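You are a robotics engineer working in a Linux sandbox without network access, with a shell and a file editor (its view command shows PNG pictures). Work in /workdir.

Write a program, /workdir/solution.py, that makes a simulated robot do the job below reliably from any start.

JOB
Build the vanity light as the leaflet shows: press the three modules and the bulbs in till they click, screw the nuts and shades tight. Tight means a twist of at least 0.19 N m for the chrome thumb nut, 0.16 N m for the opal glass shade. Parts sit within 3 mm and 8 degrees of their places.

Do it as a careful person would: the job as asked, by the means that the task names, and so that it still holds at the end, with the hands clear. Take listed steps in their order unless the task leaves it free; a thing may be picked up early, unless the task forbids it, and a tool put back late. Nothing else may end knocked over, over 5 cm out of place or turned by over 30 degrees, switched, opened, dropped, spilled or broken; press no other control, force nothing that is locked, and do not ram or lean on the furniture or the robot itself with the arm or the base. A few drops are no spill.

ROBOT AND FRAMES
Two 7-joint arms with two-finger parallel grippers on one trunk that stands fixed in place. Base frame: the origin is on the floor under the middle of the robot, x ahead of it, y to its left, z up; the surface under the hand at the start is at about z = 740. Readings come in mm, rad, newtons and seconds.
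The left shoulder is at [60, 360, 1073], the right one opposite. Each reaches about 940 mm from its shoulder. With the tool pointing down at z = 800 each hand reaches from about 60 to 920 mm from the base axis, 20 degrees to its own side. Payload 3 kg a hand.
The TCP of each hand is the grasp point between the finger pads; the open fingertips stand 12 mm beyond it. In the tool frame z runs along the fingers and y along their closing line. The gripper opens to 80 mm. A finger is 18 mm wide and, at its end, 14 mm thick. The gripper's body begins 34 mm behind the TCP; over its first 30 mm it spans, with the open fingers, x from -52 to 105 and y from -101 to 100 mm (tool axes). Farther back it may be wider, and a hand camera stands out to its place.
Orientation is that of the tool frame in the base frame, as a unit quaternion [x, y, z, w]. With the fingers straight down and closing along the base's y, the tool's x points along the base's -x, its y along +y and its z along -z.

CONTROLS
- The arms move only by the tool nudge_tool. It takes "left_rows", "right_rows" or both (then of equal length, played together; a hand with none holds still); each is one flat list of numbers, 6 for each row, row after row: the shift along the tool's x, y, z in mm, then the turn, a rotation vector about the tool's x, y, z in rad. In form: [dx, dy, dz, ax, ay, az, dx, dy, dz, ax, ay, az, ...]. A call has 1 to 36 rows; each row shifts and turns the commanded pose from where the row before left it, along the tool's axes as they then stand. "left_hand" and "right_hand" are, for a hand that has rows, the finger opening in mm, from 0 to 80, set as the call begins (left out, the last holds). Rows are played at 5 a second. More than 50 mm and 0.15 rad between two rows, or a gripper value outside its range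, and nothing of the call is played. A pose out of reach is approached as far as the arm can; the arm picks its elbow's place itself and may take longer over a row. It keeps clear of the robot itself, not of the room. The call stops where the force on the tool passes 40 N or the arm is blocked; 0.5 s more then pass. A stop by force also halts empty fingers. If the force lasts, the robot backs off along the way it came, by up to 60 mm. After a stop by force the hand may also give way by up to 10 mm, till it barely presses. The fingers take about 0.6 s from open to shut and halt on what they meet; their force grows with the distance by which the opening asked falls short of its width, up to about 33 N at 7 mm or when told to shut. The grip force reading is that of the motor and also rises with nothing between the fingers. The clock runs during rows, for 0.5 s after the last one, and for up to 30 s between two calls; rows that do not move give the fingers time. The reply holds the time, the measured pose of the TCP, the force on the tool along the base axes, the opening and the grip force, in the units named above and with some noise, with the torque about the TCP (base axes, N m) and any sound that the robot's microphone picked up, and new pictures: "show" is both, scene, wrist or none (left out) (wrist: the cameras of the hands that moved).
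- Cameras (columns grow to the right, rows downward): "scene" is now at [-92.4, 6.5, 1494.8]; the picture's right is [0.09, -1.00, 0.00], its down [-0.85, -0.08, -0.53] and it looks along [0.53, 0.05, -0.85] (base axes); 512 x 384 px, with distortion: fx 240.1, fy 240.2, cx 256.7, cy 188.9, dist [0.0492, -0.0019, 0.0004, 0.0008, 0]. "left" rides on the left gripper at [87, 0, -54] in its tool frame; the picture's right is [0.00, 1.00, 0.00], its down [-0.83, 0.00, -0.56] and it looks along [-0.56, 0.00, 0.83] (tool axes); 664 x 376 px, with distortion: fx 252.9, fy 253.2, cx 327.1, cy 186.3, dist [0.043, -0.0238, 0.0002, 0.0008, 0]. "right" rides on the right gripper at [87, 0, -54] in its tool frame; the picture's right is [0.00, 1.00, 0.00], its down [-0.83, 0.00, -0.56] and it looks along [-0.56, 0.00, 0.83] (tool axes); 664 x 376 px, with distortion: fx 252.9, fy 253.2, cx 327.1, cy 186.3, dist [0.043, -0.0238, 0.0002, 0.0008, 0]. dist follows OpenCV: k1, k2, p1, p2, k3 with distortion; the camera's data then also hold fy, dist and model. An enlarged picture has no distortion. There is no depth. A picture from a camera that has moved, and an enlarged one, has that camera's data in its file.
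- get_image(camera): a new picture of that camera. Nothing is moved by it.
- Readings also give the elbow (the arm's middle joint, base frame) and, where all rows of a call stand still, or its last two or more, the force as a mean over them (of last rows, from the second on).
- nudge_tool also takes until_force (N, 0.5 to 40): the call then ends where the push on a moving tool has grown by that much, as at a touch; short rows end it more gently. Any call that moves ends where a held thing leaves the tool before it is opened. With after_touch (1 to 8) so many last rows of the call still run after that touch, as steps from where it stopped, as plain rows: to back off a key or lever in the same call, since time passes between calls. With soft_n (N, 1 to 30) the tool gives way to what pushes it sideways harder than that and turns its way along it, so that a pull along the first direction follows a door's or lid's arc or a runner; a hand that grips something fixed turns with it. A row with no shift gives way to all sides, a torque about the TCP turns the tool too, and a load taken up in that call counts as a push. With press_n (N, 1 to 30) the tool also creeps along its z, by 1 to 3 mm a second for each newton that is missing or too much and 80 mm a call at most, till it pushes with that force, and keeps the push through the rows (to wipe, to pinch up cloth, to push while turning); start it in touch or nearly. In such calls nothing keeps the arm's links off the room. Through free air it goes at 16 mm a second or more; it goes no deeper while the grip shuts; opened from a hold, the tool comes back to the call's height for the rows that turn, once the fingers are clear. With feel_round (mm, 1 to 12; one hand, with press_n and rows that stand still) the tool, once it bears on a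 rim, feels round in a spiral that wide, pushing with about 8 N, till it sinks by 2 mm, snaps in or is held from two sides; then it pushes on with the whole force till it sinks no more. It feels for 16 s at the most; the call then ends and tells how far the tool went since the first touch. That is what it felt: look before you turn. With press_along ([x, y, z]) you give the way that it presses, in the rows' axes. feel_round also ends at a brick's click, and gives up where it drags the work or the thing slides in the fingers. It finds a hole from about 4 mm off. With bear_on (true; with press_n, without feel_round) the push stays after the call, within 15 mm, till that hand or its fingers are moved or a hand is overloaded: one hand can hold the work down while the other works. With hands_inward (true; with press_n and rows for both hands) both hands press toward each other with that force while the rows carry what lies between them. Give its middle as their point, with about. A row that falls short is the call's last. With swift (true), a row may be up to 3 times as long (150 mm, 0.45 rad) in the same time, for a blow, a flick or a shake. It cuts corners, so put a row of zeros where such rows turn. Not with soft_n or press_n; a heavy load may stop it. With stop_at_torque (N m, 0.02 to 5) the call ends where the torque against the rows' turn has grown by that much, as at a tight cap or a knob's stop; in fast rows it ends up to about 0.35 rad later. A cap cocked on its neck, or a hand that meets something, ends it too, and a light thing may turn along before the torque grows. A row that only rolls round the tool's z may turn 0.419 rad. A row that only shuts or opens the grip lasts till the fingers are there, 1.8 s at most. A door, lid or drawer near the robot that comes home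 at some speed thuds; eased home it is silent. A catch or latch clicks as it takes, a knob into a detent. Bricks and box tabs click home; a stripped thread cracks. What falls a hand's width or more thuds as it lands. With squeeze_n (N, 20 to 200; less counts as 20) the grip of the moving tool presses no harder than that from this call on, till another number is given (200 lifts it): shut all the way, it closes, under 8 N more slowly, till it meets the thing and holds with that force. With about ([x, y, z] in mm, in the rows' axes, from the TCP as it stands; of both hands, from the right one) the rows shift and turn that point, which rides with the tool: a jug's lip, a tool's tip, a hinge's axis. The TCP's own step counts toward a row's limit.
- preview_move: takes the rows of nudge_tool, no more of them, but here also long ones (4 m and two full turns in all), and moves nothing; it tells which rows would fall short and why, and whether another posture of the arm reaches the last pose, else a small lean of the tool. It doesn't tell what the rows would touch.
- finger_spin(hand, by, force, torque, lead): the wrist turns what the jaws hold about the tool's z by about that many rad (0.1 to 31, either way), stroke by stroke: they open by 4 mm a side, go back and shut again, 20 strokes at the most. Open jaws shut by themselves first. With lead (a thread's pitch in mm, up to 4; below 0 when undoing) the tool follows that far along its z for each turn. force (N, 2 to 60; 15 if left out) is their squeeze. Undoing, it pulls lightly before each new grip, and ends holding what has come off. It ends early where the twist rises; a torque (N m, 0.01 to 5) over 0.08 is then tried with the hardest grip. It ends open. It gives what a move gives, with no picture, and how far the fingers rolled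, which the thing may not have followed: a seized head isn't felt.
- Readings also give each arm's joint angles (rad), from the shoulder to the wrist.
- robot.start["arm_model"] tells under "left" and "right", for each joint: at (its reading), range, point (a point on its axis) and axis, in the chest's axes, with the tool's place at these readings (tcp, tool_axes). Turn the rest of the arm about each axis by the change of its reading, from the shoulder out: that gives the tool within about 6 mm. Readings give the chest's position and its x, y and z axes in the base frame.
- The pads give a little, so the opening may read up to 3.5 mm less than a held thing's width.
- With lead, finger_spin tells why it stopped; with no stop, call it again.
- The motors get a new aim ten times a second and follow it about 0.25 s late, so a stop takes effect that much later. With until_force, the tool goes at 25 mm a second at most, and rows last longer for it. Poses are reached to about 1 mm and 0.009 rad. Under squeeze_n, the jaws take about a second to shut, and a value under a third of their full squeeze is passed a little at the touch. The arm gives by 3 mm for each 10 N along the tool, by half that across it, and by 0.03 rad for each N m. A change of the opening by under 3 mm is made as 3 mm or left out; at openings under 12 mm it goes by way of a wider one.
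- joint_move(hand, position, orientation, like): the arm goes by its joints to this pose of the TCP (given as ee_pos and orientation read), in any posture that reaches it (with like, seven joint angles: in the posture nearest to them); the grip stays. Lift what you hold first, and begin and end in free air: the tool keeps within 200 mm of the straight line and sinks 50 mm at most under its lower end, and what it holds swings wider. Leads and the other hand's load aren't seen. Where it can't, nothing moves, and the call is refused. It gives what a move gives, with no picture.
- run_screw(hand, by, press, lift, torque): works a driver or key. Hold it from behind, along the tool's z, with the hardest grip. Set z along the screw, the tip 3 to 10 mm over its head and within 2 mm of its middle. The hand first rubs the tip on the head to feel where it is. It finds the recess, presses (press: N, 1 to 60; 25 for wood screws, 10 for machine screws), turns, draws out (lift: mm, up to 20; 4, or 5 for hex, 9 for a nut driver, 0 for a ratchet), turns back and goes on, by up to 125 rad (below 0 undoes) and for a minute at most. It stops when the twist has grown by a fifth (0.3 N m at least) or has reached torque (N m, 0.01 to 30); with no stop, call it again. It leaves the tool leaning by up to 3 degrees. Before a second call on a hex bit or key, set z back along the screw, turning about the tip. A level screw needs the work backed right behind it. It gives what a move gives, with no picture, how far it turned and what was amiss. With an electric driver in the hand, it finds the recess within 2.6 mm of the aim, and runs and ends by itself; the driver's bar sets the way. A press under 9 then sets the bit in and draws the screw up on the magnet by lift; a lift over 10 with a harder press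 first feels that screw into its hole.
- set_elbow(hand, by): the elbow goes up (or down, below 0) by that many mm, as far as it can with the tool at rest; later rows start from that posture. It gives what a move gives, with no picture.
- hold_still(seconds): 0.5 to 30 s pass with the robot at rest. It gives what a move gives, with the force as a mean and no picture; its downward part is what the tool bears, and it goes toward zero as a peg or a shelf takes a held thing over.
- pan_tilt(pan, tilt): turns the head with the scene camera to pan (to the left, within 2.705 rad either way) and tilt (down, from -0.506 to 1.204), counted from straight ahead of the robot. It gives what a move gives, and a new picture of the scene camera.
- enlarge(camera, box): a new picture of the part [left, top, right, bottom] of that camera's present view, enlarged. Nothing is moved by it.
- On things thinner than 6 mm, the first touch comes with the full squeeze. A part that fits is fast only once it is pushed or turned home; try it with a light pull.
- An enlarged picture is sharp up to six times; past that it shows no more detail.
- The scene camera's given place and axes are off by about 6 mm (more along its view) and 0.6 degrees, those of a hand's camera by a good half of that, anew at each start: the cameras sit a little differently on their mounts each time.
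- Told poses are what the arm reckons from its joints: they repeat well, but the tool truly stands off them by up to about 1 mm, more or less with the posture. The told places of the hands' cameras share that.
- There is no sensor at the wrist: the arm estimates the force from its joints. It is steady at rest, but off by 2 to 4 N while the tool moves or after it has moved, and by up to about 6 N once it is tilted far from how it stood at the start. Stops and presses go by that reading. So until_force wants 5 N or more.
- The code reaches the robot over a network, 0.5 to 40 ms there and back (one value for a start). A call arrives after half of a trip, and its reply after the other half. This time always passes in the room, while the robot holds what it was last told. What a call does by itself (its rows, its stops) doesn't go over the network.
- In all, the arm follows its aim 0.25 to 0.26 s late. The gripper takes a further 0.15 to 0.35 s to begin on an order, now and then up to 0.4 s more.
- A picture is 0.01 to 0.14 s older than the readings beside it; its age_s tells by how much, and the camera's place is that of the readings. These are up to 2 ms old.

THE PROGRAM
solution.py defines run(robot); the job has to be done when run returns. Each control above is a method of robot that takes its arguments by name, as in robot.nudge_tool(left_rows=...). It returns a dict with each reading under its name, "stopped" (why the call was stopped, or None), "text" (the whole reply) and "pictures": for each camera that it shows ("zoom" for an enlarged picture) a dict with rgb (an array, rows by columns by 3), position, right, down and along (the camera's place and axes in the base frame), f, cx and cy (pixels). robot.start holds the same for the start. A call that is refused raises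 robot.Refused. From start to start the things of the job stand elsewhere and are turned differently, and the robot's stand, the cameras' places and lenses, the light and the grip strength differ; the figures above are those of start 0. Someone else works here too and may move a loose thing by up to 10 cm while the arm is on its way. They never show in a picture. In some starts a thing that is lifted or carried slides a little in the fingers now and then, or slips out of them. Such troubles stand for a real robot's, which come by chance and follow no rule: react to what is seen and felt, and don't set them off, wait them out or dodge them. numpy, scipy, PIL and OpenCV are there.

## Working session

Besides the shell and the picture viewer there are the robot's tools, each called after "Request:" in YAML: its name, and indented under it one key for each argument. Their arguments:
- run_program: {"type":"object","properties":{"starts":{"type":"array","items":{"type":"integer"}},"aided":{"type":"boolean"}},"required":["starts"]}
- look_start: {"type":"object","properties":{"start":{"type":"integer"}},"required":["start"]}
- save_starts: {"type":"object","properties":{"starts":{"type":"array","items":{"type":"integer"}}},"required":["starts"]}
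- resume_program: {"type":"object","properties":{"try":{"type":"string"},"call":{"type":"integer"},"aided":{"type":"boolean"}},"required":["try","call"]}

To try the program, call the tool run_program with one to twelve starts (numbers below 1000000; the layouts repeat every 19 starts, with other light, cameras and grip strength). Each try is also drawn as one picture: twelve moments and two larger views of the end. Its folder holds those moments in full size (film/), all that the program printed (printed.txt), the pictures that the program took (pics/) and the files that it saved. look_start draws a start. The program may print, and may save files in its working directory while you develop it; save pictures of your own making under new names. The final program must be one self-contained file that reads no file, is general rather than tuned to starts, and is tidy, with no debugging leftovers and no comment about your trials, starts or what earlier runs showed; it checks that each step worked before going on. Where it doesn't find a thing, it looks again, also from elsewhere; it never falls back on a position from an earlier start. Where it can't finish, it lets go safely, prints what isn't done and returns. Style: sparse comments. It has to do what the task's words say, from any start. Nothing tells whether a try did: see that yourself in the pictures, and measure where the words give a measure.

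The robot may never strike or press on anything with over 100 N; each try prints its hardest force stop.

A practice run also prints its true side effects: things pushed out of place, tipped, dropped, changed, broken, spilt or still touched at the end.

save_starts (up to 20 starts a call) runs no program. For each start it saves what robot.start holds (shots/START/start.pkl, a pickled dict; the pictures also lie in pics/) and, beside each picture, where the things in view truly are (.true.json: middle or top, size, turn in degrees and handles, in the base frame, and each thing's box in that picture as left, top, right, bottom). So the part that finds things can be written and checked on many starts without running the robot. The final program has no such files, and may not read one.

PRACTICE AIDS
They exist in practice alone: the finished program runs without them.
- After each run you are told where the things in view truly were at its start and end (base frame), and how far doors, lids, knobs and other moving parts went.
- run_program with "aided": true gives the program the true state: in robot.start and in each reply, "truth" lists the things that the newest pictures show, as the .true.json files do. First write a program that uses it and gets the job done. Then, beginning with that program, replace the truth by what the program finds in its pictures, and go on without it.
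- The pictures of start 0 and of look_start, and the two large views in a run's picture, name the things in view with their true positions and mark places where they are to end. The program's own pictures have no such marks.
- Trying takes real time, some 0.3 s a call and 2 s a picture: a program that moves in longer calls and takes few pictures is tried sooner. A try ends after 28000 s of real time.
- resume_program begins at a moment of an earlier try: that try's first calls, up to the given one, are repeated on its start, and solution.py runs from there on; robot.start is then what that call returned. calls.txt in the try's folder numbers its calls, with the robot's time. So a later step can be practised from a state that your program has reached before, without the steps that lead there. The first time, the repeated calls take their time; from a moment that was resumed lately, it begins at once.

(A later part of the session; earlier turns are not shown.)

```bash
cd /workdir/dev; cat p0_head.py p1_vision.py
```

```text
"""Builds the vanity light: modules, cover, thumb nuts, seal rings, bulbs, shades.

Lengths are in mm and angles in degrees, in the robot's base frame.
"""
import math
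from contextlib import suppress
from dataclasses import dataclass, replace
from functools import cached_property, partial
from itertools import combinations, islice, product

import cv2
import numpy as np
from scipy.optimize import least_squares
from scipy.spatial.transform import Rotation

TABLE = 740.0
UP = np.array([0.0, 0.0, 1.0])


class Trouble(Exception):
    """A step did not go as it should."""


class NoWay(Trouble):
    """An arm cannot get where it is wanted."""


def turn(vector):
    return Rotation.from_rotvec(np.radians(vector)).as_matrix()


def twist(matrix):
    return np.degrees(Rotation.from_matrix(matrix).as_rotvec())


def heading(yaw):
    return np.array([math.cos(math.radians(yaw)), math.sin(math.radians(yaw)), 0.0])


def bearing(vector):
    return math.degrees(math.atan2(vector[1], vector[0]))


def wrap(angle, period=360.0):
    return (angle + period / 2) % period - period / 2


def span(a, b):
    return math.hypot(a[0] - b[0], a[1] - b[1])


def at_height(point, z):
    return np.array([point[0], point[1], z], float)


def ramp(value, low, high):
    return np.clip((value - low) / (high - low), 0, 1)

# ---------------------------------------------------------------- shapes

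def block(xs, ys, zs):
    return np.array([(x, y, z) for x in xs for y in ys for z in zs], float)


def solid(xs, ys, zs, pitch=14.0):
    return block(*(np.linspace(a, b, math.ceil(abs(b - a) / pitch) + 1) for a, b in (xs, ys, zs)))


def box(length, width, height):
    return block((-length / 2, length / 2), (-width / 2, width / 2), (-height / 2, height / 2))


def lathe(*profile, axis=2):
    """Points on a body of revolution, from (place along the axis, radius) pairs."""
    a = np.linspace(0, 2 * np.pi, 36, endpoint=False)
    rings = [np.c_[r * np.cos(a), r * np.sin(a), np.full(a.size, h)] for h, r in profile]
    return np.roll(np.vstack(rings), axis - 2, axis=1)


@dataclass(frozen=True, eq=False)
class Form:
    """One way in which a part rests on the table, with its x along its length."""
    kind: str
    rest: str
    size: tuple
    colour: str
    pieces: tuple
    period: float = 180.0
    lift: float = 0.0

    @cached_property
    def body(self):
        if self.period:
            return solid(*((-s / 2, s / 2) for s in self.size))
        return lathe(*((z, self.size[0] / 2) for z in (-self.size[2] / 2, self.size[2] / 2)))


MODULES = {"dimmer": (44, 30, 20), "fuse": (34, 16, 20), "terminal": (30, 24, 18)}
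MODULE_PLACES = {"dimmer": 42.0, "fuse": -42.0, "terminal": -108.0}
STUDS = (-75.0, 75.0)
SOCKETS = (-150.0, 0.0, 150.0)
SOCKET_TOP = TABLE + 57
STUD_TOP = TABLE + 51
COVER_TOP = TABLE + 36

BULB = (lathe((-27.2, 2.5), (-24.3, 6.9), (-22, 7.85), (7, 7.85), axis=0),
        lathe((6.6, 8.45), (18.3, 8.45), axis=0),
        np.vstack([block((18, end), (-thick, thick), (-wide, wide))
                   for end, thick, wide in ((26.7, 2.35, 6), (26.7, 1.85, 6.5), (27.2, 1.85, 6))]))
GLASS = ((-42.5, 27), (31, 27), (37.5, 24.3))
COLLAR = ((37, 19.5), (42.5, 19.5))
RING = lathe((-4, 22), (4, 22))


def lid(length, width, height):
    return box(length, width, height)[1::2]


def module_forms(kind, colour, shape):
    length, width, height = MODULES[kind]
    sizes = {"flat": (length, width, height), "side": (length, height, width),
             "end": (width, height, length)}
    return [Form(kind, rest, size, colour, (shape(*size),)) for rest, size in sizes.items()]


FORMS = {
    "base": [Form("base", "flat", (440, 70, 6), "white", (box(440, 70, 6),))],
    "lamp": [Form("lamp", "flat", (440, 70, 6), "grey",
                  (np.vstack([lid(440, 70, 6), block((-210, 210), (-28, 28), (33,))]),))],
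    "cover": [Form("cover", "flat", (420, 56, 30), "grey", (lid(420, 56, 30),))],
    "shade": [Form("shade", "side", (85, 54, 54), "pale", (lathe(*GLASS, axis=0), lathe(*COLLAR, axis=0)), 360),
              Form("shade", "flat", (54, 54, 85), "pale",
                   (lathe(*[(-h, r) for h, r in GLASS]),), 0)],
    "bulb": [Form("bulb", "side", (54, 16.6, 16.6), "bulb", BULB, 360)],
    "ring": [Form("ring", "flat", (44, 44, 8), "black", (RING,), 0, lift) for lift in (9, 0)],
    "terminal": module_forms("terminal", "blue", box),
    "fuse": module_forms("fuse", "red", box),
    "dimmer": module_forms("dimmer", "grey", lid),
    "nut": [Form("nut", "flat", (26, 26, 16), "grey", (lathe((5, 11), (7, 8)),), 0)],
}
COUNTS = {"shade": 3, "bulb": 3, "ring": 3, "nut": 2}


@dataclass(eq=False)
class Thing:
    form: Form
    pos: np.ndarray
    yaw: float
    score: float = 0.0
    face_up: bool = True
    failures: int = 0

    @property
    def kind(self):
        return self.form.kind

    @property
    def top(self):
        return self.pos[2] + self.form.size[2] / 2

    def body(self, margin=0.0):
        grown = 1 + 2 * margin / np.array(self.form.size)
        return self.form.body * grown @ turn([0, 0, self.yaw]).T + self.pos

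    def point(self, along, z):
        return at_height(self.pos + along * heading(self.yaw), z)

    def covers(self, point, margin=0.0):
        local = np.abs((np.asarray(point) - self.pos) @ turn([0, 0, self.yaw]))
        return bool(np.all(local[:2] < np.array(self.form.size[:2]) / 2 + margin))


# ---------------------------------------------------------------- pictures

CELL = 2.0
CORNER = np.array([100.0, -800.0])
GRID = (500, 800)


def cell_of(points):
    return (np.asarray(points)[..., :2] - CORNER) / CELL


def cell_place(i, j, z):
    return np.array([CORNER[0] + i * CELL, CORNER[1] + j * CELL, z])


def sample(image, pixels):
    uv = np.asarray(pixels, np.float32).reshape(-1, pixels.shape[-2], 2)
    return cv2.remap(image, uv, None, cv2.INTER_LINEAR).reshape(pixels.shape[:-1])


def hull(pixels):
    return cv2.convexHull(np.asarray(pixels, np.float32))


class View:
    """A picture with its camera, and its colours taken relative to the green table."""

    def __init__(self, picture, mount, green=None):
        u, _, vt = np.linalg.svd(np.c_[picture["right"], picture["down"], picture["along"]])
        self.told = np.array(picture["position"], float), u @ vt
        self.f = float(picture["f"])
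        self.centre = np.array([picture["cx"], picture["cy"]], float)
        self.remount(mount)
        rgb = cv2.GaussianBlur(picture["rgb"].astype(np.float32), (0, 0), 0.7)
        r, g, b = np.moveaxis(np.log(rgb + 4), 2, 0)
        tones = np.dstack([r - g, b - g, g])
        if green is None:
            table = (tones[..., 0] < -0.15) & (tones[..., 1] < -0.05) & (tones[..., 1] > -0.5)
        else:
            table = np.abs(tones[..., :2] - green[:2]).max(2) < 0.09
        self.green = np.median(tones[table], 0) if table.mean() > 0.05 or green is None else green
        self.red, self.blue, self.light = np.moveaxis(tones - self.green, 2, 0)
        self.glaring = np.float32(rgb.min(2) > 222)
        self.valid = np.zeros(g.shape, np.float32)
        self.valid[2:-2, 2:-2] = 1
        self.maps = {}

    def remount(self, mount):
        position, axes = self.told
        self.eye = position + axes @ mount[:3]
        self.axes = axes @ turn(mount[3:])

    def pixel(self, points):
        d = (points - self.eye) @ self.axes
        return d[..., :2] / np.maximum(d[..., 2:], 1) * self.f + self.centre

    def ground(self, pixels, z):
        xy = (np.asarray(pixels, float) - self.centre) / self.f
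        rays = xy @ self.axes[:, :2].T + self.axes[:, 2]
        return self.eye + rays * (z - self.eye[2]) / np.minimum(rays[..., 2:], -0.05)

    def scale(self, point):
        return self.f / max((point - self.eye) @ self.axes[:, 2], 1)

    def fill(self, image, points, value):
        polygon = hull(np.clip(self.pixel(points), -5000, 5000))
        cv2.fillConvexPoly(image, polygon.round().astype(np.int32), value)

    def hide(self, points):
        self.fill(self.valid, points, 0)

    def map(self, name):
        """How well each pixel fits a colour, from 0 to 1."""
        if name not in self.maps:
            self.maps[name] = self.paint(name).astype(np.float32)
        return self.maps[name]

    def paint(self, name):
        r, b, light = self.red, self.blue, self.light
        if name == "table":
            return ramp(np.hypot(r, b), 0.24, 0.08)
        if name == "grey":
            return ramp(r, 0.08, 0.27) * ramp(r, 0.62, 0.48) * ramp(b, -0.15, -0.03) * ramp(b, 0.45, 0.32)
        if name == "white":
            return self.map("grey") * ramp(light, -0.3, 0.0)
        if name == "bright":
            return self.map("grey") * ramp(light, -0.4, 0.8)
        if name == "pale":
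            return ramp(r, 0.05, 0.2) * ramp(r, 0.62, 0.48) * ramp(b, -0.2, -0.08) * ramp(b, 0.45, 0.32)
        if name == "yellow":
            return ramp(b, 0.15, -0.35) * ramp(r, 0.2, 0.3)
        if name == "bulb":
            return (ramp(r, 0.07, 0.25) * ramp(r, 0.8, 0.68) * ramp(b, 0.45, 0.32) * ramp(light, -0.6, -0.3)
                    * (1 - self.map("oak")))
        if name == "black":
            return np.maximum(self.map("grey") * ramp(light, -0.05, -0.35), ramp(light, -0.85, -1.2))
        if name == "oak":
            return ramp(r, 0.42, 0.54) * ramp(r, 1.0, 0.85) * ramp(b, -0.03, -0.13) * ramp(light, 0.55, 0.3)
        if name == "red":
            glare = ramp(r, 0.46, 0.6) * ramp(b, -0.06, 0.02) * ramp(light, -0.3, 0.0)
            return np.maximum(ramp(r, 0.3, 0.75) * ramp(b + 0.2 * r, 0.0, 0.12) * ramp(light, 0.1, -0.2), glare)
        return np.maximum(ramp(b - r, 0.12, 0.4), ramp(b - 0.3 * r, 0.06, 0.18) * ramp(light, -0.2, 0.1))

    def flat(self, image, z):
        """The image as it falls on the plane at height z, on the map's grid."""
        h, w = image.shape
        pixels = np.float32([(0, 0), (w, 0), (w, h / 2), (0, h / 2)])
        places = self.ground(pixels, z)
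        warp = cv2.getPerspectiveTransform(pixels, np.float32(cell_of(places)[:, ::-1]))
        blur = 0.35 * CELL * self.scale(places.mean(0))
        return cv2.warpPerspective(cv2.GaussianBlur(image, (0, 0), blur), warp, GRID[::-1])


def outline(view, pieces, rotation, origin, spacing):
    """Points on the silhouette of a union of convex pieces, with their normals in the picture."""
    pixels = [view.pixel(piece @ rotation.T + origin).astype(np.float32) for piece in pieces]
    orders = [cv2.convexHull(p, returnPoints=False).ravel() for p in pixels]
    points, normals = [], []
    for k, (piece, uv, order) in enumerate(zip(pieces, pixels, orders)):
        a, b = piece[order], piece[np.roll(order, -1)]
        edges = uv[np.roll(order, -1)] - uv[order]
        lengths = np.linalg.norm(edges, axis=1) + 1e-6
        ends = np.cumsum(lengths)
        steps = np.arange(spacing / 2, ends[-1], max(spacing, ends[-1] / 400))
        e = np.searchsorted(ends, steps)
        share = ((ends[e] - steps) / lengths[e])[:, None]
        on = a[e] * share + b[e] * (1 - share)
        normal = np.c_[edges[e, 1], -edges[e, 0]] / lengths[e, None]
        free = np.ones(len(on), bool)
        for m, other in enumerate(pixels):
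            if m != k:
                probes = view.pixel(on @ rotation.T + origin) + normal
                polygon = other[orders[m]]
                free &= [cv2.pointPolygonTest(polygon, (float(u), float(v)), False) < 0 for u, v in probes]
        points.append(on[free])
        normals.append(normal[free])
    return np.vstack(points), np.vstack(normals)


def fit(view, shapes, place, guess, bands, slack=10.0):
    """Moves silhouettes onto the edges of their colours.

    shapes are (colour, pieces) pairs; place(parameters) gives their rotation and origin.
    Returns the parameters and, for each shape, the shares of its edge that fit and that show.
    """
    x = np.array(guess, float)
    prior = np.diag(0.3 / np.broadcast_to(slack, x.shape))
    for band in bands:
        rotation, origin = place(x)
        rows, misses, shares = [], [], []
        for colour, pieces in shapes:
            scale = view.scale(pieces[0].mean(0) @ rotation.T + origin)
            reach = max(band * scale, 3.0)
            points, normals = outline(view, pieces, rotation, origin, max(2.0, scale))
            uv = view.pixel(points @ rotation.T + origin)
            probes = uv[:, None] + normals[:, None] * np.linspace(-reach, reach, 16)[:, None]
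            seen = sample(view.valid, probes).min(1) > 0.5
            profile = sample(view.map(colour), probes)
            inside, outside = profile[:, :8].max(1), profile[:, 8:].min(1)
            contrast = np.clip(inside - outside, 0, 1) * seen
            profile[:, :8] = np.maximum.accumulate(profile[:, 7::-1], 1)[:, ::-1]
            profile[:, 8:] = np.minimum.accumulate(profile[:, 8:], 1)
            level = (profile - outside[:, None]) / np.maximum(inside - outside, 0.05)[:, None]
            miss = (2 * np.clip(level, 0, 1).mean(1) - 1) * reach * 16 / 15 / scale
            weight = contrast ** 2 / np.sqrt(1 + (3 * miss * scale / reach) ** 2)
            slopes = []
            for step in np.eye(x.size) * 0.1:
                moved, shifted = place(x + step)
                slopes.append(((view.pixel(points @ moved.T + shifted) - uv) * normals).sum(1) / 0.1 / scale)
            rows.append(np.array(slopes).T * weight[:, None])
            misses.append(miss * weight)
            good = contrast * ramp(np.abs(miss) * scale / reach, 0.8, 0.3)
            shares.append((good.sum() / max(seen.sum(), 1), seen.mean()))
        x += np.linalg.lstsq(np.vstack(rows + [prior]),
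                             np.concatenate(misses + [prior @ (guess - x)]), rcond=None)[0]
    return x, np.array(shares)


def share_inside(view, colour, pieces, rotation, origin, but=()):
    mask = np.zeros(view.valid.shape, np.uint8)
    for group, value in ((pieces, 1), (but, 0)):
        for piece in group:
            view.fill(mask, piece @ rotation.T + origin, value)
    inside = (mask > 0) & (view.valid > 0)
    return float(view.map(colour)[inside].mean()) if inside.any() else 0.0


def resting(z):
    return lambda x: (turn([0, 0, x[2]]), np.array([x[0], x[1], z]))


def settle(view, form, pos, yaw, bands=(8, 6, 5, 3, 3, 2, 1.5, 1.2)):
    """Fits a form that rests near pos and judges how well the picture bears it out."""
    z = TABLE + form.lift + form.size[2] / 2
    x, shares = fit(view, [(form.colour, form.pieces)], resting(z), [pos[0], pos[1], yaw], bands, (10, 10, 30))
    rotation, origin = resting(z)(x)
    points, normals = outline(view, form.pieces, rotation, origin, 2.0)
    around = view.pixel(points @ rotation.T + origin) + normals * 5 * view.scale(origin)
    on_table = sample(view.map("table"), around).sum() / max(sample(view.valid, around).sum(), 1)

    def inside(colour, *pieces):
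        return share_inside(view, colour, pieces, rotation, origin)

    if form.kind == "base":
        filled = inside("white", block((-215, -180), (-30, 30), (3,)), block((180, 215), (-30, 30), (3,)))
        filled *= ramp(inside("white", block((-170, 170), (-15, 15), (3,))), 0.6, 0.4)
    elif form.kind == "ring":
        filled = ramp(inside("black", *form.pieces), 0.4, 0.6) * ramp(inside("black", lathe((0, 8))), 0.85, 0.6)
        filled *= (inside("oak", lathe((-4, 36))) > 0.03) == (form.lift > 0)
    elif form.kind == "bulb":
        filled = inside("bulb", *form.pieces) / max(on_table, 0.6)
        filled *= ramp(inside("yellow", BULB[0] * (0.8, 0.7, 0.7)) - inside("yellow", BULB[1] * (1, 0.7, 0.7)), 0, 0.15)
    elif form.kind == "shade" and form.rest == "side":
        glass = form.pieces[0] * (0.96, 0.9, 0.9)
        blotches = share_inside(view, "table", [glass], rotation, origin, [form.pieces[1] * (1, 1.15, 1.15)])
        filled = inside("pale", glass) * (0.5 + 0.5 * ramp(blotches, 0.03, 0.005))
    elif form.kind == "dimmer":
        filled = inside("grey", *form.pieces) * ramp(inside("black", *form.pieces), 0.25, 0.55)
    elif form.kind == "nut":
        filled = inside("grey", *form.pieces) * ramp(inside("black", *form.pieces), 0.8, 0.5)
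    else:
        filled = ramp(inside(form.colour, *form.pieces), 0.25, 0.65)
    whole = ramp(shares[0, 1], *((0.3, 0.8) if form.size[0] > 200 else (0.55, 0.95)))
    return Thing(form, origin, wrap(x[2]), float(shares[0, 0] * filled * whole * ramp(on_table, 0.15, 0.4)))


def stencil(form, yaw):
    """The cells that a form fills, and those around it."""
    length, width = np.array(form.size[:2]) * (0.85 if form.kind in ("nut", "bulb") else 1)
    n = int(math.hypot(length, width) / 2 / CELL) + 7
    i, j = np.mgrid[-n:n + 1, -n:n + 1] * CELL
    c, s, _ = heading(yaw)
    u, v = np.abs(i * c + j * s), np.abs(j * c - i * s)
    out = np.maximum(u - length / 2, v - width / 2) if form.period else np.hypot(u, v) - length / 2
    inner, outer = out < -1, (out > 3) & (out < 11)
    if form.kind in ("base", "ring"):
        hole = (u < 172) & (v < 22) if form.kind == "base" else np.hypot(u, v) < 12
        inner, outer = inner & ~hole, outer | hole
    return [np.float32(m / m.sum()) for m in (inner, outer)]


def detect(view, kind):
    """Things of one kind that the view shows, best first."""
    forms = FORMS[kind]
    first = forms[0]
    z = TABLE + first.lift + first.size[2] * (1 if kind in ("cover", "base", "lamp", "nut", "dimmer") else 0.5)
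    valid = view.flat(view.valid, z)
    colour = view.flat(view.map(first.colour) * view.valid, z)
    if colour.sum() < 20:
        return []
    j0, i0, w, h = cv2.boundingRect(np.uint8(valid > 0.5))
    valid, colour = valid[i0:i0 + h, j0:j0 + w], colour[i0:i0 + h, j0:j0 + w]
    yaws = np.arange(0, 180, 3 if first.size[0] > 200 else 20) if first.period else [0]
    scores = []
    for yaw in yaws:
        (inner, seen), (outer, around) = [
            [cv2.filter2D(image, -1, k, borderType=cv2.BORDER_CONSTANT) for image in (colour, valid)]
            for k in stencil(first, yaw)]
        scores.append(inner / np.maximum(seen, 0.8) - outer / np.maximum(around, 0.3))
    best, which = np.max(scores, 0), np.argmax(scores, 0)
    found = []
    for _ in range(2 * COUNTS.get(kind, 1) + 2):
        i, j = np.unravel_index(best.argmax(), best.shape)
        if best[i, j] < 0.25:
            break
        cv2.circle(best, (int(j), int(i)), int(max(first.size[0] * 0.6, 22) / CELL), 0, -1)
        pos, yaw = cell_place(i0 + i, j0 + j, z), yaws[which[i, j]]
        tries = [settle(view, form, pos, yaw + extra) for form in forms
                 for extra in ((0,) if not form.period or form.size[0] > 200 else
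                               (0, 180) if form.period == 360 else (0, 45, 90, 135))]
        thing = max(tries, key=lambda t: t.score)
        if thing.score > 0.35 and all(span(thing.pos, t.pos) > 12 for t in found):
            found.append(thing)
    return sorted(found, key=lambda t: -t.score)


def find_disc(view, guess, reach=9.0):
    """The white top of the socket near guess, or None."""
    disc = lathe((0, 11.5))
    steps = np.arange(-reach, reach + 0.1, 1.5)
    centres = guess + block(steps, steps, (0,))
    inner, outer = (view.pixel(centres[:, None] + disc * k) for k in (0.85, 1.12))
    white = view.map("bright") * view.valid
    start = centres[np.argmax((sample(white, inner) - sample(white, outer) * 1.0).mean(1))]
    x, shares = fit(view, [("bright", (disc,))], lambda x: (np.eye(3), at_height(x, guess[2])),
                    start[:2], (2, 1.5, 1, 0.8))
    return at_height(x, guess[2]) if shares[0, 0] > 0.25 and shares[0, 1] > 0.7 else None


def find_sockets(view, lamp, sockets, along, reach):
    """The lamp as the tops of its open sockets place it, most exactly at along; or None."""
    discs = [(u, find_disc(view, lamp.point(u, SOCKET_TOP), reach)) for u in sockets]
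    discs = [(u, disc) for u, disc in discs if disc is not None]
    for count in range(len(discs), min(2, len(sockets)) - 1, -1):
        for some in combinations(discs, count):
            yaw = bearing(some[-1][1] - some[0][1]) if count > 1 else lamp.yaw
            middles = np.array([disc - u * heading(yaw) for u, disc in some])
            if np.ptp(middles, axis=0).max() < 2:
                middle = np.average(middles, 0, [1 / (abs(u - along) + 40) for u, _ in some])
                return replace(lamp, pos=at_height(middle, lamp.pos[2]), yaw=yaw)
    return None


def calibrate(views, base):
    """The camera's true seat on the hand and the base's place, from the socket tops in several views."""
    x = np.r_[np.zeros(6), base.pos[:2], base.yaw, 0]

    def socket(x, along):
        return at_height(x[6:8], SOCKET_TOP + x[9]) + along * heading(x[8])

    def misses(x, sights):
        out = [x[:3] / 30, x[3:6] / 3, [x[9] / 3]]
        for view in views:
            view.remount(x[:6])
        for view, along, pixel in sights:
            out.append((view.ground(pixel, SOCKET_TOP + x[9]) - socket(x, along))[:2])
        return np.concatenate(out)

    for reach in (15, 4.5, 3):
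        discs = [(view, along, find_disc(view, socket(x, along), reach)) for view in views for along in SOCKETS]
        sights = [(view, along, view.pixel(disc)) for view, along, disc in discs if disc is not None]
        x = least_squares(misses, x, args=(sights,), loss="soft_l1", f_scale=0.3).x
    errors = np.linalg.norm(misses(x, sights)[7:].reshape(-1, 2), axis=1)
    if (errors < 0.8).sum() < 8:
        raise Trouble("the sockets were not seen well enough to calibrate the camera")
    return x[:6], replace(base, pos=at_height(x[6:8], base.pos[2]), yaw=x[8])


def red_frame(views, base):
    """How much red the views show where the fuse's frame would be."""
    frame = [block((-20, 20), (-11, 11), (0,))]
    return sum(share_inside(view, "red", frame, turn([0, 0, base.yaw]), base.point(MODULE_PLACES["fuse"], TABLE + 12))
               for view in views)


def print_on(view, centre, across, up):
    """How much print stands out on a face."""
    u, v = np.meshgrid(np.linspace(-0.8, 0.8, 60), np.linspace(-0.6, 0.6, 24))
    light = sample(view.light, view.pixel(centre + u[..., None] * across + v[..., None] * up))
    return np.percentile(light, 95) - np.percentile(light, 35)


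def measure_bulb(view, pose, load):
    """A held bulb's middle, pitch and roll about the tool's x."""
    def place(x):
        return pose.axes @ turn([0, x[2], 0]) @ turn([x[3], 0, 0]), pose.world(np.array([x[0], x[4], x[1]]))

    def crispness(roll):
        rotation, origin = place(np.r_[x[:3], roll, x[4]])
        face = block((26.9,), np.linspace(-3, 3, 45), np.linspace(-5, 5, 40)).reshape(45, 40, 3)
        return np.sum(np.diff(sample(view.light, view.pixel(face @ rotation.T + origin)).mean(1)) ** 2)

    fits = [fit(view, [("bulb", BULB)], place, [load.offset[0], load.offset[2], 0, roll, 0],
                (3, 2, 1.5, 1, 0.7, 0.5), (3, 2, 4, 40, 1)) for roll in range(-75, 100, 30)]
    x, shares = max(fits, key=lambda f: f[1][0, 0])
    roll = max(x[3] + np.arange(-9, 9.1, 0.5), key=crispness)
    return np.array([x[0], 0, x[1]]), x[2], wrap(roll, 180), shares[0, 0]


def lean_of(view, top):
    """The bearing of the low side of a ring that hangs askew on a socket's top."""
    face = lathe((4, 16), (4, 20)) @ turn([0, 45, 0]).T + (6, 0, -2)
    return min(range(0, 360, 5), key=lambda yaw: sample(view.light, view.pixel(face @ turn([0, 0, yaw]).T + top)).mean())


def changes(before, then, view, lamp, level):
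    """The pixels in which a view of the lamp differs from an earlier one, taken when it stood at then."""
    points = view.ground(np.dstack(np.indices(view.valid.shape)[::-1]), level)
    earlier = before.pixel((points - lamp.pos) @ turn([0, 0, lamp.yaw - then.yaw]) + then.pos)
    changed = np.zeros(view.valid.shape, bool)
    for tone, slack in (("red", 0.1), ("blue", 0.1), ("light", 0.15)):
        old, new = sample(getattr(before, tone), earlier), getattr(view, tone)
        changed |= (new > cv2.dilate(old, None) + slack) | (new < cv2.erode(old, None) - slack)
    changed &= (view.valid > 0) & (sample(before.valid, earlier) > 0.9)
    return cv2.morphologyEx(np.uint8(changed), cv2.MORPH_OPEN, np.ones((3, 3), np.uint8))


def find_stray(view, changed, kind, level, within):
    """The part, resting at a level within some area, that best accounts for the changed pixels; or None."""
    count, labels = cv2.connectedComponents(cv2.dilate(changed, None, iterations=5))
    found = []
    for label in range(1, count):
        blob = np.zeros_like(changed)
        cv2.fillConvexPoly(blob, hull(np.argwhere(changed * (labels == label))[:, ::-1]).astype(np.int32), 1)
        middle = np.argwhere(blob).mean(0)[::-1]
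        for form in FORMS[kind]:
            for yaw in range(0, 180, 3 if form.size[0] > 200 else 15) if form.period else [0]:
                thing = Thing(form, view.ground(middle, level + form.size[2] / 2), yaw)
                if within(thing.pos):
                    shape = np.zeros_like(changed)
                    view.fill(shape, thing.body(), 1)
                    found.append(replace(thing, score=(shape & blob).sum() / (shape | blob).sum()))
    return max((thing for thing in found if thing.score > 0.3), key=lambda thing: thing.score, default=None)
```

```bash
cd /workdir/dev; cat p2_motion.py p3_bench.py
```

```text
# ---------------------------------------------------------------- arms

CAMERA = np.array([87.0, 0.0, -54.0])
CAMERA_AXES = np.array([[0, 1, 0], [-0.827, 0, -0.563], [-0.563, 0, 0.827]]).T
FINGERTIP = 12.0
RING_WALL, WALL_RADIUS, WALL_DEPTH = 10.9, 16.4, 5.5  # as flat fingers meet a ring's wall
LINKS = np.array([(0, 0, 0), (0, 0, 0), (82.5, 0, 316), (-82.5, 0, 384), (0, 0, 0), (-88, 0, 207), (0, 0, 0)])
JOINT_RANGES = np.array([(-2.8, 2.8), (-1.7, 1.7), (-2.8, 2.8), (0.1, 3.1), (-2.8, 2.8), (0.05, 2.6), (-3.6, 2.03)])
STRETCH = 215, 708
WRIST_ROLLS = np.radians(np.linspace(-226, 134, 121))
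PALM = np.vstack([solid((-23, 23), (-101, 101), (-34, -40)), solid((-31, 31), (-101, 101), (-42, -95)),
                  solid((-52, -28), (-18, 18), (-44, -84)), solid((78, 112), (-23, 23), (-45, -82)),
                  lathe(*[(-back, 55) for back in range(100, 300, 28)])])
FINGER = np.vstack([solid((-half, half), (0, thick), (z, z), 6)
                    for z, half, thick in ((12, 9, 14), (2, 9, 15), (-8, 10, 17), (-20, 12, 22), (-32, 14, 27))])


@dataclass(frozen=True, eq=False)
class Pose:
    """A place of the TCP. The camera trails the yaw; a positive tilt lowers its side."""
    pos: np.ndarray
    yaw: float = 0.0
    tilt: float = 0.0

    @cached_property
    def axes(self):
        ahead, (c, s, _) = heading(self.yaw), heading(self.tilt)
        return np.array([-ahead * c - UP * s, heading(self.yaw + 90), ahead * s - UP * c]).T

    def world(self, points):
        return points @ self.axes.T + self.pos

    def at(self, z):
        return replace(self, pos=at_height(self.pos, z))

    def raised(self, by):
        return self.at(self.pos[2] + by)

    def by_point(self, point):
        """The pose that brings a point of the tool frame to where the TCP is now."""
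        return replace(self, pos=self.world(-np.asarray(point)))

    def toward(self, other, step, bend):
        """Poses on the way to another, at most step and bend apart."""
        turns = wrap(other.yaw - self.yaw), other.tilt - self.tilt
        n = max(math.ceil(max(math.dist(self.pos, other.pos) / step, math.hypot(*turns) / bend) - 1e-6), 1)
        return [Pose(self.pos + (other.pos - self.pos) * t, self.yaw + turns[0] * t, self.tilt + turns[1] * t)
                for t in np.linspace(0, 1, n + 1)[1:]]


@dataclass
class Load:
    """A held thing, with its middle and axes in the tool frame."""
    thing: Thing
    offset: np.ndarray
    axes: np.ndarray
    gap: float = 0.0

    @classmethod
    def taken(cls, thing, pose):
        x, y, z = (thing.pos - pose.pos) @ pose.axes
        by_wall = thing.kind == "ring" and y < -12
        return cls(thing, np.array((0, -WALL_RADIUS, z) if by_wall else (x, 0, z)),
                   pose.axes.T @ turn([0, 0, thing.yaw - wrap(thing.yaw - pose.yaw, 90)]))

    @property
    def points(self):
        return self.thing.form.body @ self.axes.T + self.offset


def hand_points(opening, load=None):
    finger = FINGER + (0, opening / 2, 0)
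    return np.vstack([PALM, finger, finger * (1, -1, 1)] + ([load.points] if load else []))


class Arm:
    def __init__(self, robot, name):
        self.robot, self.name = robot, name
        self.side = 1 if name == "left" else -1
        self.shoulder = np.array(robot.start["chest position"]) + (60, 360 * self.side, 0)
        self.home = Pose(np.array([400.0, 450.0 * self.side, 1380.0]))
        self.lens = {key: robot.start["pictures"][name][key] for key in ("f", "cx", "cy")}
        self.frame = np.array(robot.start["pictures"][name]["rgb"].shape[1::-1])
        self.mount, self.calibrated, self.green = np.zeros(6), False, None
        self.load, self.sounds = None, []
        self.reply = robot.start
        self.aim = self.sensed()
        self.update(1.0)

    def read(self, key):
        return self.reply[f"{self.name}_{key}"]

    @property
    def gap(self):
        return self.read("finger_gap")

    def sensed(self):
        return np.array(self.read("ee_pos"), float), Rotation.from_quat(self.read("orientation")).as_matrix()

    @staticmethod
    def as_pose(pos, axes):
        yaw = wrap(bearing(axes[:, 1]) - 90)
        return Pose(pos, yaw, math.degrees(math.atan2(axes[:, 2] @ heading(yaw), -axes[2, 2])))

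    @property
    def pose(self):
        return self.as_pose(*self.aim)

    @property
    def actual(self):
        return self.as_pose(*self.sensed())

    def update(self, share):
        """Draws the believed aim toward the readings, so that the next move makes up for the error."""
        (pos, axes), (aim, aimed) = self.sensed(), self.aim
        push = self.read("force")[2]
        pos = pos - UP * (0.33 * push if push > 4 else 0)
        self.aim = aim + share * (pos - aim), aimed @ turn(share * twist(aimed.T @ axes))

    def tool_at(self, angles):
        pos, axes = self.shoulder, np.eye(3)
        for joint, (angle, link) in enumerate(zip(np.degrees(angles), LINKS)):
            axes = axes @ turn((0, angle, 0) if joint % 2 else (0, 0, -self.side * angle))
            pos = pos + axes @ link
        return pos, axes

    def postures(self, pose, rolls):
        """Elbow-up joint angles for given rolls of the wrist, their stretch, and their skew from the pose."""
        x, y, z = pose.axes.T
        cos, sin = np.cos(rolls)[:, None], self.side * np.sin(rolls)[:, None]
        pin, outward = cos * y - sin * x, -cos * x - sin * y
        wrist = pose.pos - LINKS[5, 2] * z + LINKS[5, 0] * outward - self.shoulder
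        stretch, (upper, fore) = np.linalg.norm(wrist, axis=1), np.linalg.norm(LINKS[2:4], axis=1)
        azimuth, slope = np.arctan2(wrist[:, 1], wrist[:, 0]), np.arccos(wrist[:, 2] / stretch)
        lean, droop = (slope + sign * np.arccos(np.clip((a * a + stretch ** 2 - b * b) / (2 * a * stretch), -1, 1))
                       - math.atan2(link[0], link[2])
                       for sign, a, b, link in ((-1, upper, fore, LINKS[2]), (1, fore, upper, LINKS[3])))
        level = np.c_[-np.sin(azimuth), np.cos(azimuth), 0 * azimuth]
        forearm = np.c_[np.sin(droop) * np.cos(azimuth), np.sin(droop) * np.sin(azimuth), np.cos(droop)]
        swivel = np.arctan2((np.cross(pin, level) * forearm).sum(1), (pin * level).sum(1))
        bend = np.arctan2((forearm * outward).sum(1), forearm @ z)
        angles = np.c_[-self.side * azimuth, lean, 0 * lean, droop - lean, self.side * swivel, bend, rolls]
        return angles, stretch, (forearm * pin).sum(1)

    def posture(self, pose):
        """The joint angles for a pose, and how far inside the arm's reach it lies; below 0 it is outside."""
        skew = self.postures(pose, WRIST_ROLLS)[2]
        roots = [np.interp(0, *zip(*sorted(zip(skew[k:k + 2], WRIST_ROLLS[k:k + 2]))))
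                 for k in np.flatnonzero(skew[:-1] * skew[1:] <= 0)]
        angles, stretch, _ = self.postures(pose, np.array(roots or [WRIST_ROLLS[0]]))
        spare = np.minimum(angles - JOINT_RANGES[:, 0], JOINT_RANGES[:, 1] - angles).min(1)
        ease = np.min([170 * spare, stretch - STRETCH[0], STRETCH[1] - stretch], 0)
        return angles[ease.argmax()], ease.max()

    def ease(self, pose):
        """How far inside the arm's reach a pose and the way down to it lie."""
        beyond = math.dist(pose.world(-LINKS[5] * UP), self.shoulder) + LINKS[5, 0] - STRETCH[1]
        if beyond > 0:
            return -beyond
        return min(self.posture(pose.at(z))[1] for z in {max(pose.pos[2], level) for level in (0, 880, 980)})

    def rows(self, poses, step, bend):
        rows, last, (pos, axes) = [], self.pose, self.aim
        for pose in poses:
            for p in last.toward(pose, step, bend):
                rotation = twist(axes.T @ p.axes)
                n = math.ceil(np.linalg.norm(rotation) / (1.1 * bend) + 1e-9)
                for _ in range(n):
                    rows.append(np.r_[(p.pos - pos) @ axes / n, np.radians(rotation) / n])
                    axes = axes @ turn(rotation / n)
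                pos, axes = p.pos, p.axes
            last = pose
        return rows

    def call(self, control, **arguments):
        self.reply = control(**arguments)
        if self.reply.get("heard"):
            self.sounds.append(str(self.reply["heard"]))
        return self.reply["stopped"]

    def move(self, *poses, step=44.0, rest=1, opening=None, **options):
        """Goes through poses in straight lines. Returns why it stopped early, if it did."""
        rows = self.rows(poses, step, 7.5) + [np.zeros(6)] * rest
        if opening is not None:
            options[f"{self.name}_hand"] = float(np.clip(opening, 0, 80))
        stopped = None
        while rows and not stopped:
            options[f"{self.name}_rows"], rows = np.ravel(rows[:36]).tolist(), rows[36:]
            stopped = self.call(self.robot.nudge_tool, **options)
        if poses:
            self.aim = poses[-1].pos, poses[-1].axes
        miss = math.dist(self.aim[0], self.sensed()[0])
        self.update(1.0 if stopped or miss > 2 or "press_n" in options else 0.6 if poses else 0.0)
        self.check_load(stopped)
        return stopped

    def check_load(self, stopped):
        if self.load and ("left the tool" in (stopped or "") or self.gap < self.load.gap - 4):
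            kind, self.load = self.load.thing.kind, None
            raise Trouble(f"the {kind} slipped out of the fingers")

    def nudge(self, *rows):
        """Plays rows in the tool's own axes."""
        stopped = self.call(self.robot.nudge_tool, **{f"{self.name}_rows": np.ravel(rows).tolist()})
        self.update(1.0)
        self.check_load(stopped)
        return stopped

    def go(self, *poses, **options):
        """A move through free air."""
        stopped = self.move(*poses, **options)
        if stopped or math.dist(poses[-1].pos, self.actual.pos) > 15:
            raise Trouble(f"the {self.name} arm did not get through: {stopped or 'out of reach'}")

    def creep(self, pose, step=5.0, force=7.0):
        """Moves slowly to a pose and tells whether the tool touched something on the way."""
        return bool(self.move(pose, step=step, until_force=force))

    def swing(self, postures):
        """Goes by the joints through postures. Tells whether the robot found a way."""
        for angles in postures:
            pos, axes = self.tool_at(angles)
            try:
                stopped = self.call(self.robot.joint_move, hand=self.name, position=pos.tolist(),
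                                    orientation=Rotation.from_matrix(axes).as_quat().tolist(), like=angles.tolist())
            except self.robot.Refused:
                return False
            self.update(1.0)
            self.check_load(stopped)
            if stopped:
                raise Trouble(f"the {self.name} arm did not get through: {stopped}")
        return True

    def grip(self, opening):
        self.move(opening=opening, rest=3)

    def feel(self, radius, force):
        """Feels round for the hole that the held part has missed."""
        self.move(rest=4, press_n=force, feel_round=radius)

    def press(self, most=33.0):
        """Presses down harder and harder, and tells whether something clicked."""
        for _ in range(14):
            if self.nudge((0, 0, 1.5, 0, 0, 0)) or self.clicked or self.read("force")[2] > most:
                break
        self.nudge((0, 0, -0.3 * max(self.read("force")[2] - 2, 0), 0, 0, 0), np.zeros(6))
        return self.clicked

    @property
    def clicked(self):
        return any("snap" in sound or "click" in sound for sound in self.sounds)

    def spin(self, angle, lead, torque):
        """Turns the held part along its thread. Returns the turn in rad and whether the torque was reached."""
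        self.load = None
        stopped = self.call(self.robot.finger_spin, hand=self.name, by=angle, force=20, torque=torque, lead=lead)
        self.update(1.0)
        return abs(self.reply.get("fingers rolled", 0.0)), "rose to the torque" in (stopped or "")

    def roll(self, angle):
        """Turns the tool about its z and returns the twist against it."""
        n = math.ceil(abs(angle) / 0.14)
        self.nudge(*[(0, 0, 0, 0, 0, angle / n)] * n, np.zeros(6), np.zeros(6))
        return self.read("ft_torque")[2]

    def wring(self, enough):
        """Turns the part between the open fingers on with the hardest grip. Returns the highest twist met."""
        opening, highest = self.gap, 0.0
        self.roll(-0.7)
        idle = np.mean([self.roll(0.04) for _ in range(3)])
        self.grip(0)
        for _ in range(12):
            highest = max(highest, self.roll(0.04) - idle)
            if highest >= enough:
                break
        self.grip(opening)
        return highest

    def snap(self, point, zoom, show_load=False):
        """An enlarged picture around a point, with the hand's own parts masked."""
        pos, axes = self.sensed()
        ray = ((point - pos) @ axes - CAMERA) @ CAMERA_AXES
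        half = self.frame / 2 / max(zoom, 1.01)
        middle = ray[:2] / ray[2] * self.lens["f"] + (self.lens["cx"], self.lens["cy"])
        middle = np.clip(middle, half, self.frame - half)
        reply = self.robot.enlarge(camera=self.name, box=np.abs(np.r_[middle - half, middle + half].round(2)).tolist())
        view = View(reply["pictures"]["zoom"], self.mount, self.green)
        if self.green is None:
            self.green = view.green
        inner = self.gap / 2 - (0 if show_load else 2)
        finger = np.vstack([block((-11, 11), (inner, inner + 19), (13.5, -8)),
                            block((-15, 15), (inner, inner + 34), (-34,))])
        hidden = [finger, finger * (1, -1, 1)] + ([self.load.points] if self.load and not show_load else [])
        for points in hidden:
            view.hide(points @ axes.T + pos)
        return view


# ---------------------------------------------------------------- the table

MARGINS = (2, 4, 6, 10, 16, 24)
TENT_SLOPE, TENT_HEIGHT, WALL_HEIGHT = 3.2, 275, 2000
PEDESTALS = [lathe((0, 100), (TABLE + 450, 100)) + (60, y, 0) for y in (-360, 360)]


def disc_kernel(radius):
    size = 2 * round(radius / CELL) + 1
    return cv2.getStructuringElement(cv2.MORPH_ELLIPSE, (size, size))


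def morph(mask, operation, radius):
    return cv2.morphologyEx(np.uint8(mask), operation, disc_kernel(radius)) > 0


def cell_index(points):
    return tuple(np.clip(cell_of(points).round().astype(int), 0, np.array(GRID) - 1).T)


def footprint(points):
    mask = np.zeros(GRID, np.uint8)
    cv2.fillConvexPoly(mask, hull(cell_of(points)[:, ::-1]).round().astype(np.int32), 1)
    return mask > 0


class Relief:
    """The heights of all that stands on the table, grown sideways by several margins."""

    def __init__(self, heights):
        self.heights = heights
        self.grown = {margin: cv2.dilate(heights, disc_kernel(margin)) for margin in MARGINS}

    def clearance(self, points, margin):
        heights = self.grown[margin][cell_index(points)]
        return float(np.min(points[:, 2] - TABLE - heights - (heights > 0) * min(margin / 2, 6)))

    def room(self, points):
        """The widest margin that the points keep."""
        kept = 0
        for margin in MARGINS:
            if self.clearance(points, margin) < 1:
                break
            kept = margin
        return kept


class Bench:
    """What is known of the table: the lamp, the loose parts, and the heights of everything else."""

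    def __init__(self):
        self.lamp, self.covered, self.open_sockets = None, False, list(SOCKETS)
        self.posts = [(along, 13, SOCKET_TOP) for along in SOCKETS] + [(along, 4, STUD_TOP) for along in STUDS]
        self.things, self.wanted = [], {kind: COUNTS.get(kind, 1) for kind in FORMS if kind not in ("base", "lamp")}
        self.top, self.stale, self.lamp_astray = np.zeros(GRID, bool), True, True
        self.clutter, self.tall = np.zeros(GRID, np.float32), np.zeros(GRID, bool)

    def lamp_blocks(self, margin=0.0):
        if self.lamp is None:
            return []
        slabs = [(220, 35, TABLE + 6), (210, 28, COVER_TOP) if self.covered else (130, 18, TABLE + 13)]
        shapes = [block((-a - margin, a + margin), (-b - margin, b + margin), (TABLE, top)) for a, b, top in slabs]
        shapes += [lathe((TABLE, r + margin), (top, r + margin)) + (along, 0, 0) for along, r, top in self.posts]
        return [shape @ turn([0, 0, self.lamp.yaw]).T + at_height(self.lamp.pos, 0) for shape in shapes]

    def relief(self, without=None):
        """All but one thing. Once that has proved hard to grip, unrecognised blotches are left out too."""
        depth = np.cumsum(cv2.dilate(np.uint8(self.tall), np.ones((1, 41), np.uint8)), 0, np.float32) * CELL
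        tent = np.minimum(15 + TENT_SLOPE * depth, TENT_HEIGHT)
        bold = without is not None and without.failures > 1
        heights = np.where(self.tall, tent, self.clutter * (self.clutter < 50) if bold else self.clutter)
        if self.top.any():
            beside, behind = ~self.top.any(0), np.flatnonzero(self.top.any(1))[-1] + 10
            heights[:, beside] = heights[behind:] = WALL_HEIGHT
        for body in PEDESTALS + self.lamp_blocks() + [t.body() for t in self.things if t is not without]:
            heights = np.maximum(heights, footprint(body) * np.float32(body[:, 2].max() - TABLE))
        return Relief(heights)

    def read_view(self, view):
        """The cells that a view shows as bare, as oak rack, as taken by something unknown, or hides by known things."""
        unknown = view.valid.copy()
        for body in self.lamp_blocks(4) + [t.body(4) for t in self.things]:
            view.fill(unknown, body, 0)
        unknown *= cv2.GaussianBlur(view.glaring * (1 - unknown), (0, 0), 16) < 0.02
        images = (view.map("table") * view.valid, view.map("oak") * unknown,
                  (1 - view.map("table")) * unknown, view.valid - unknown)
        return [view.flat(image, TABLE + 2) > 0.6 for image in images]

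    @staticmethod
    def levels(oak, taken):
        oak = morph(morph(oak, cv2.MORPH_OPEN, 2), cv2.MORPH_CLOSE, 7)
        other = taken & ~morph(oak, cv2.MORPH_DILATE, 4)
        unknown = morph(other, cv2.MORPH_OPEN, 7) | morph(other & ~morph(oak, cv2.MORPH_DILATE, 12), cv2.MORPH_OPEN, 4)
        return np.float32(np.select([unknown, morph(oak, cv2.MORPH_ERODE, 10), oak], [55, 26, 5.5], 0))

    def chart(self, views):
        """Maps the whole table from views that cover it."""
        bare, oak, taken, _ = np.any([self.read_view(view) for view in views], 0)
        self.top = footprint(np.argwhere(morph(bare, cv2.MORPH_OPEN, 10)) * CELL + CORNER)
        inner = morph(self.top, cv2.MORPH_ERODE, 8)
        self.clutter = self.levels(oak & ~bare, taken & ~bare) * inner
        unknown, behind = self.clutter > 50, np.maximum.accumulate(inner, 0) & ~inner
        _, labels = cv2.connectedComponents(np.uint8(unknown))
        wide = morph(unknown | behind, cv2.MORPH_OPEN, 44) & morph(unknown, cv2.MORPH_OPEN, 20)
        self.tall = np.isin(labels, labels[wide]) & morph(wide, cv2.MORPH_DILATE, 100)

    def refresh(self, view, point, radius):
        """Maps the table anew around a point."""
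        bare, oak, taken, known = self.read_view(view)
        near = footprint(lathe((0, radius)) + point) & morph(self.top, cv2.MORPH_ERODE, 8)
        near &= ~morph(self.tall, cv2.MORPH_DILATE, 4) & (bare | oak | taken | known)
        self.clutter[near] = self.levels(oak, taken)[near]

    def gap_to_lamp(self, thing):
        local = np.abs((thing.pos - self.lamp.pos) @ turn([0, 0, self.lamp.yaw]))
        return math.hypot(max(local[0] - SOCKETS[-1], 0), local[1])

    def bears(self, points):
        return bool(self.top[cell_index(points)].all())

    def free_for(self, thing):
        """Whether a sighting can be a loose part: on the table, and not a piece of something known."""
        if not self.top[cell_index(thing.body())].any() or self.tall[cell_index(thing.pos)]:
            return False
        return not any(other.covers(thing.pos, 3) for other in [self.lamp] + self.things)

    def list_things(self, views):
        self.things = []
        for kind, count in self.wanted.items():
            seen = [thing for view in views for thing in detect(view, kind)] if count else []
            seen.sort(key=lambda thing: -thing.score)
            for thing in seen:
                if len(self.of_kind(kind)) < count and thing.score > 0.45 and self.free_for(thing):
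                    self.things.append(thing)

    def of_kind(self, kind):
        return [thing for thing in self.things if thing.kind == kind]

    def forget(self, thing):
        self.things = [other for other in self.things if other is not thing]

    def note(self, view, kind, point, radius):
        """Replaces the parts of a kind around a point by those that the view shows; returns the nearest."""
        stale = [t for t in self.of_kind(kind) if span(t.pos, point) < radius]
        self.things = [t for t in self.things if t not in stale]
        found = []
        for thing in detect(view, kind):
            if thing.score > 0.45 and span(thing.pos, point) < radius and self.free_for(thing):
                thing.failures = sum(t.failures for t in stale if span(t.pos, thing.pos) < 25)
                self.things.append(thing)
                found.append(thing)
        return min(found, key=lambda thing: span(thing.pos, point), default=None)

    def blotches(self):
        """The middles of small things that are seen but not recognised."""
        _, _, stats, middles = cv2.connectedComponentsWithStats(np.uint8(self.clutter > 50))
        areas = stats[:, cv2.CC_STAT_AREA] * CELL ** 2
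        return [cell_place(i, j, TABLE + 10) for (j, i), area in zip(middles, areas) if 150 < area < 9000]

    def free_places(self, relief, thing):
        """Places to put a thing down, the handiest first."""
        space = cv2.distanceTransform(np.uint8(relief.heights == 0), cv2.DIST_L2, 3) * CELL
        edge = cv2.distanceTransform(np.uint8(self.top), cv2.DIST_L2, 3) * CELL
        radius = min(thing.form.size[0] / 2, 45)
        places = []
        for i, j in product(range(0, GRID[0], 15), range(0, GRID[1], 15)):
            if space[i, j] > radius + 18 and edge[i, j] > radius + 40:
                place = cell_place(i, j, TABLE)
                cost = 0.2 * span(place, thing.pos) + 0.1 * span(place, self.lamp.pos)
                places.append((cost - min(space[i, j], 80) - 0.5 * min(edge[i, j], 130), place))
        return [place for _, place in sorted(places, key=lambda entry: entry[0])]
```

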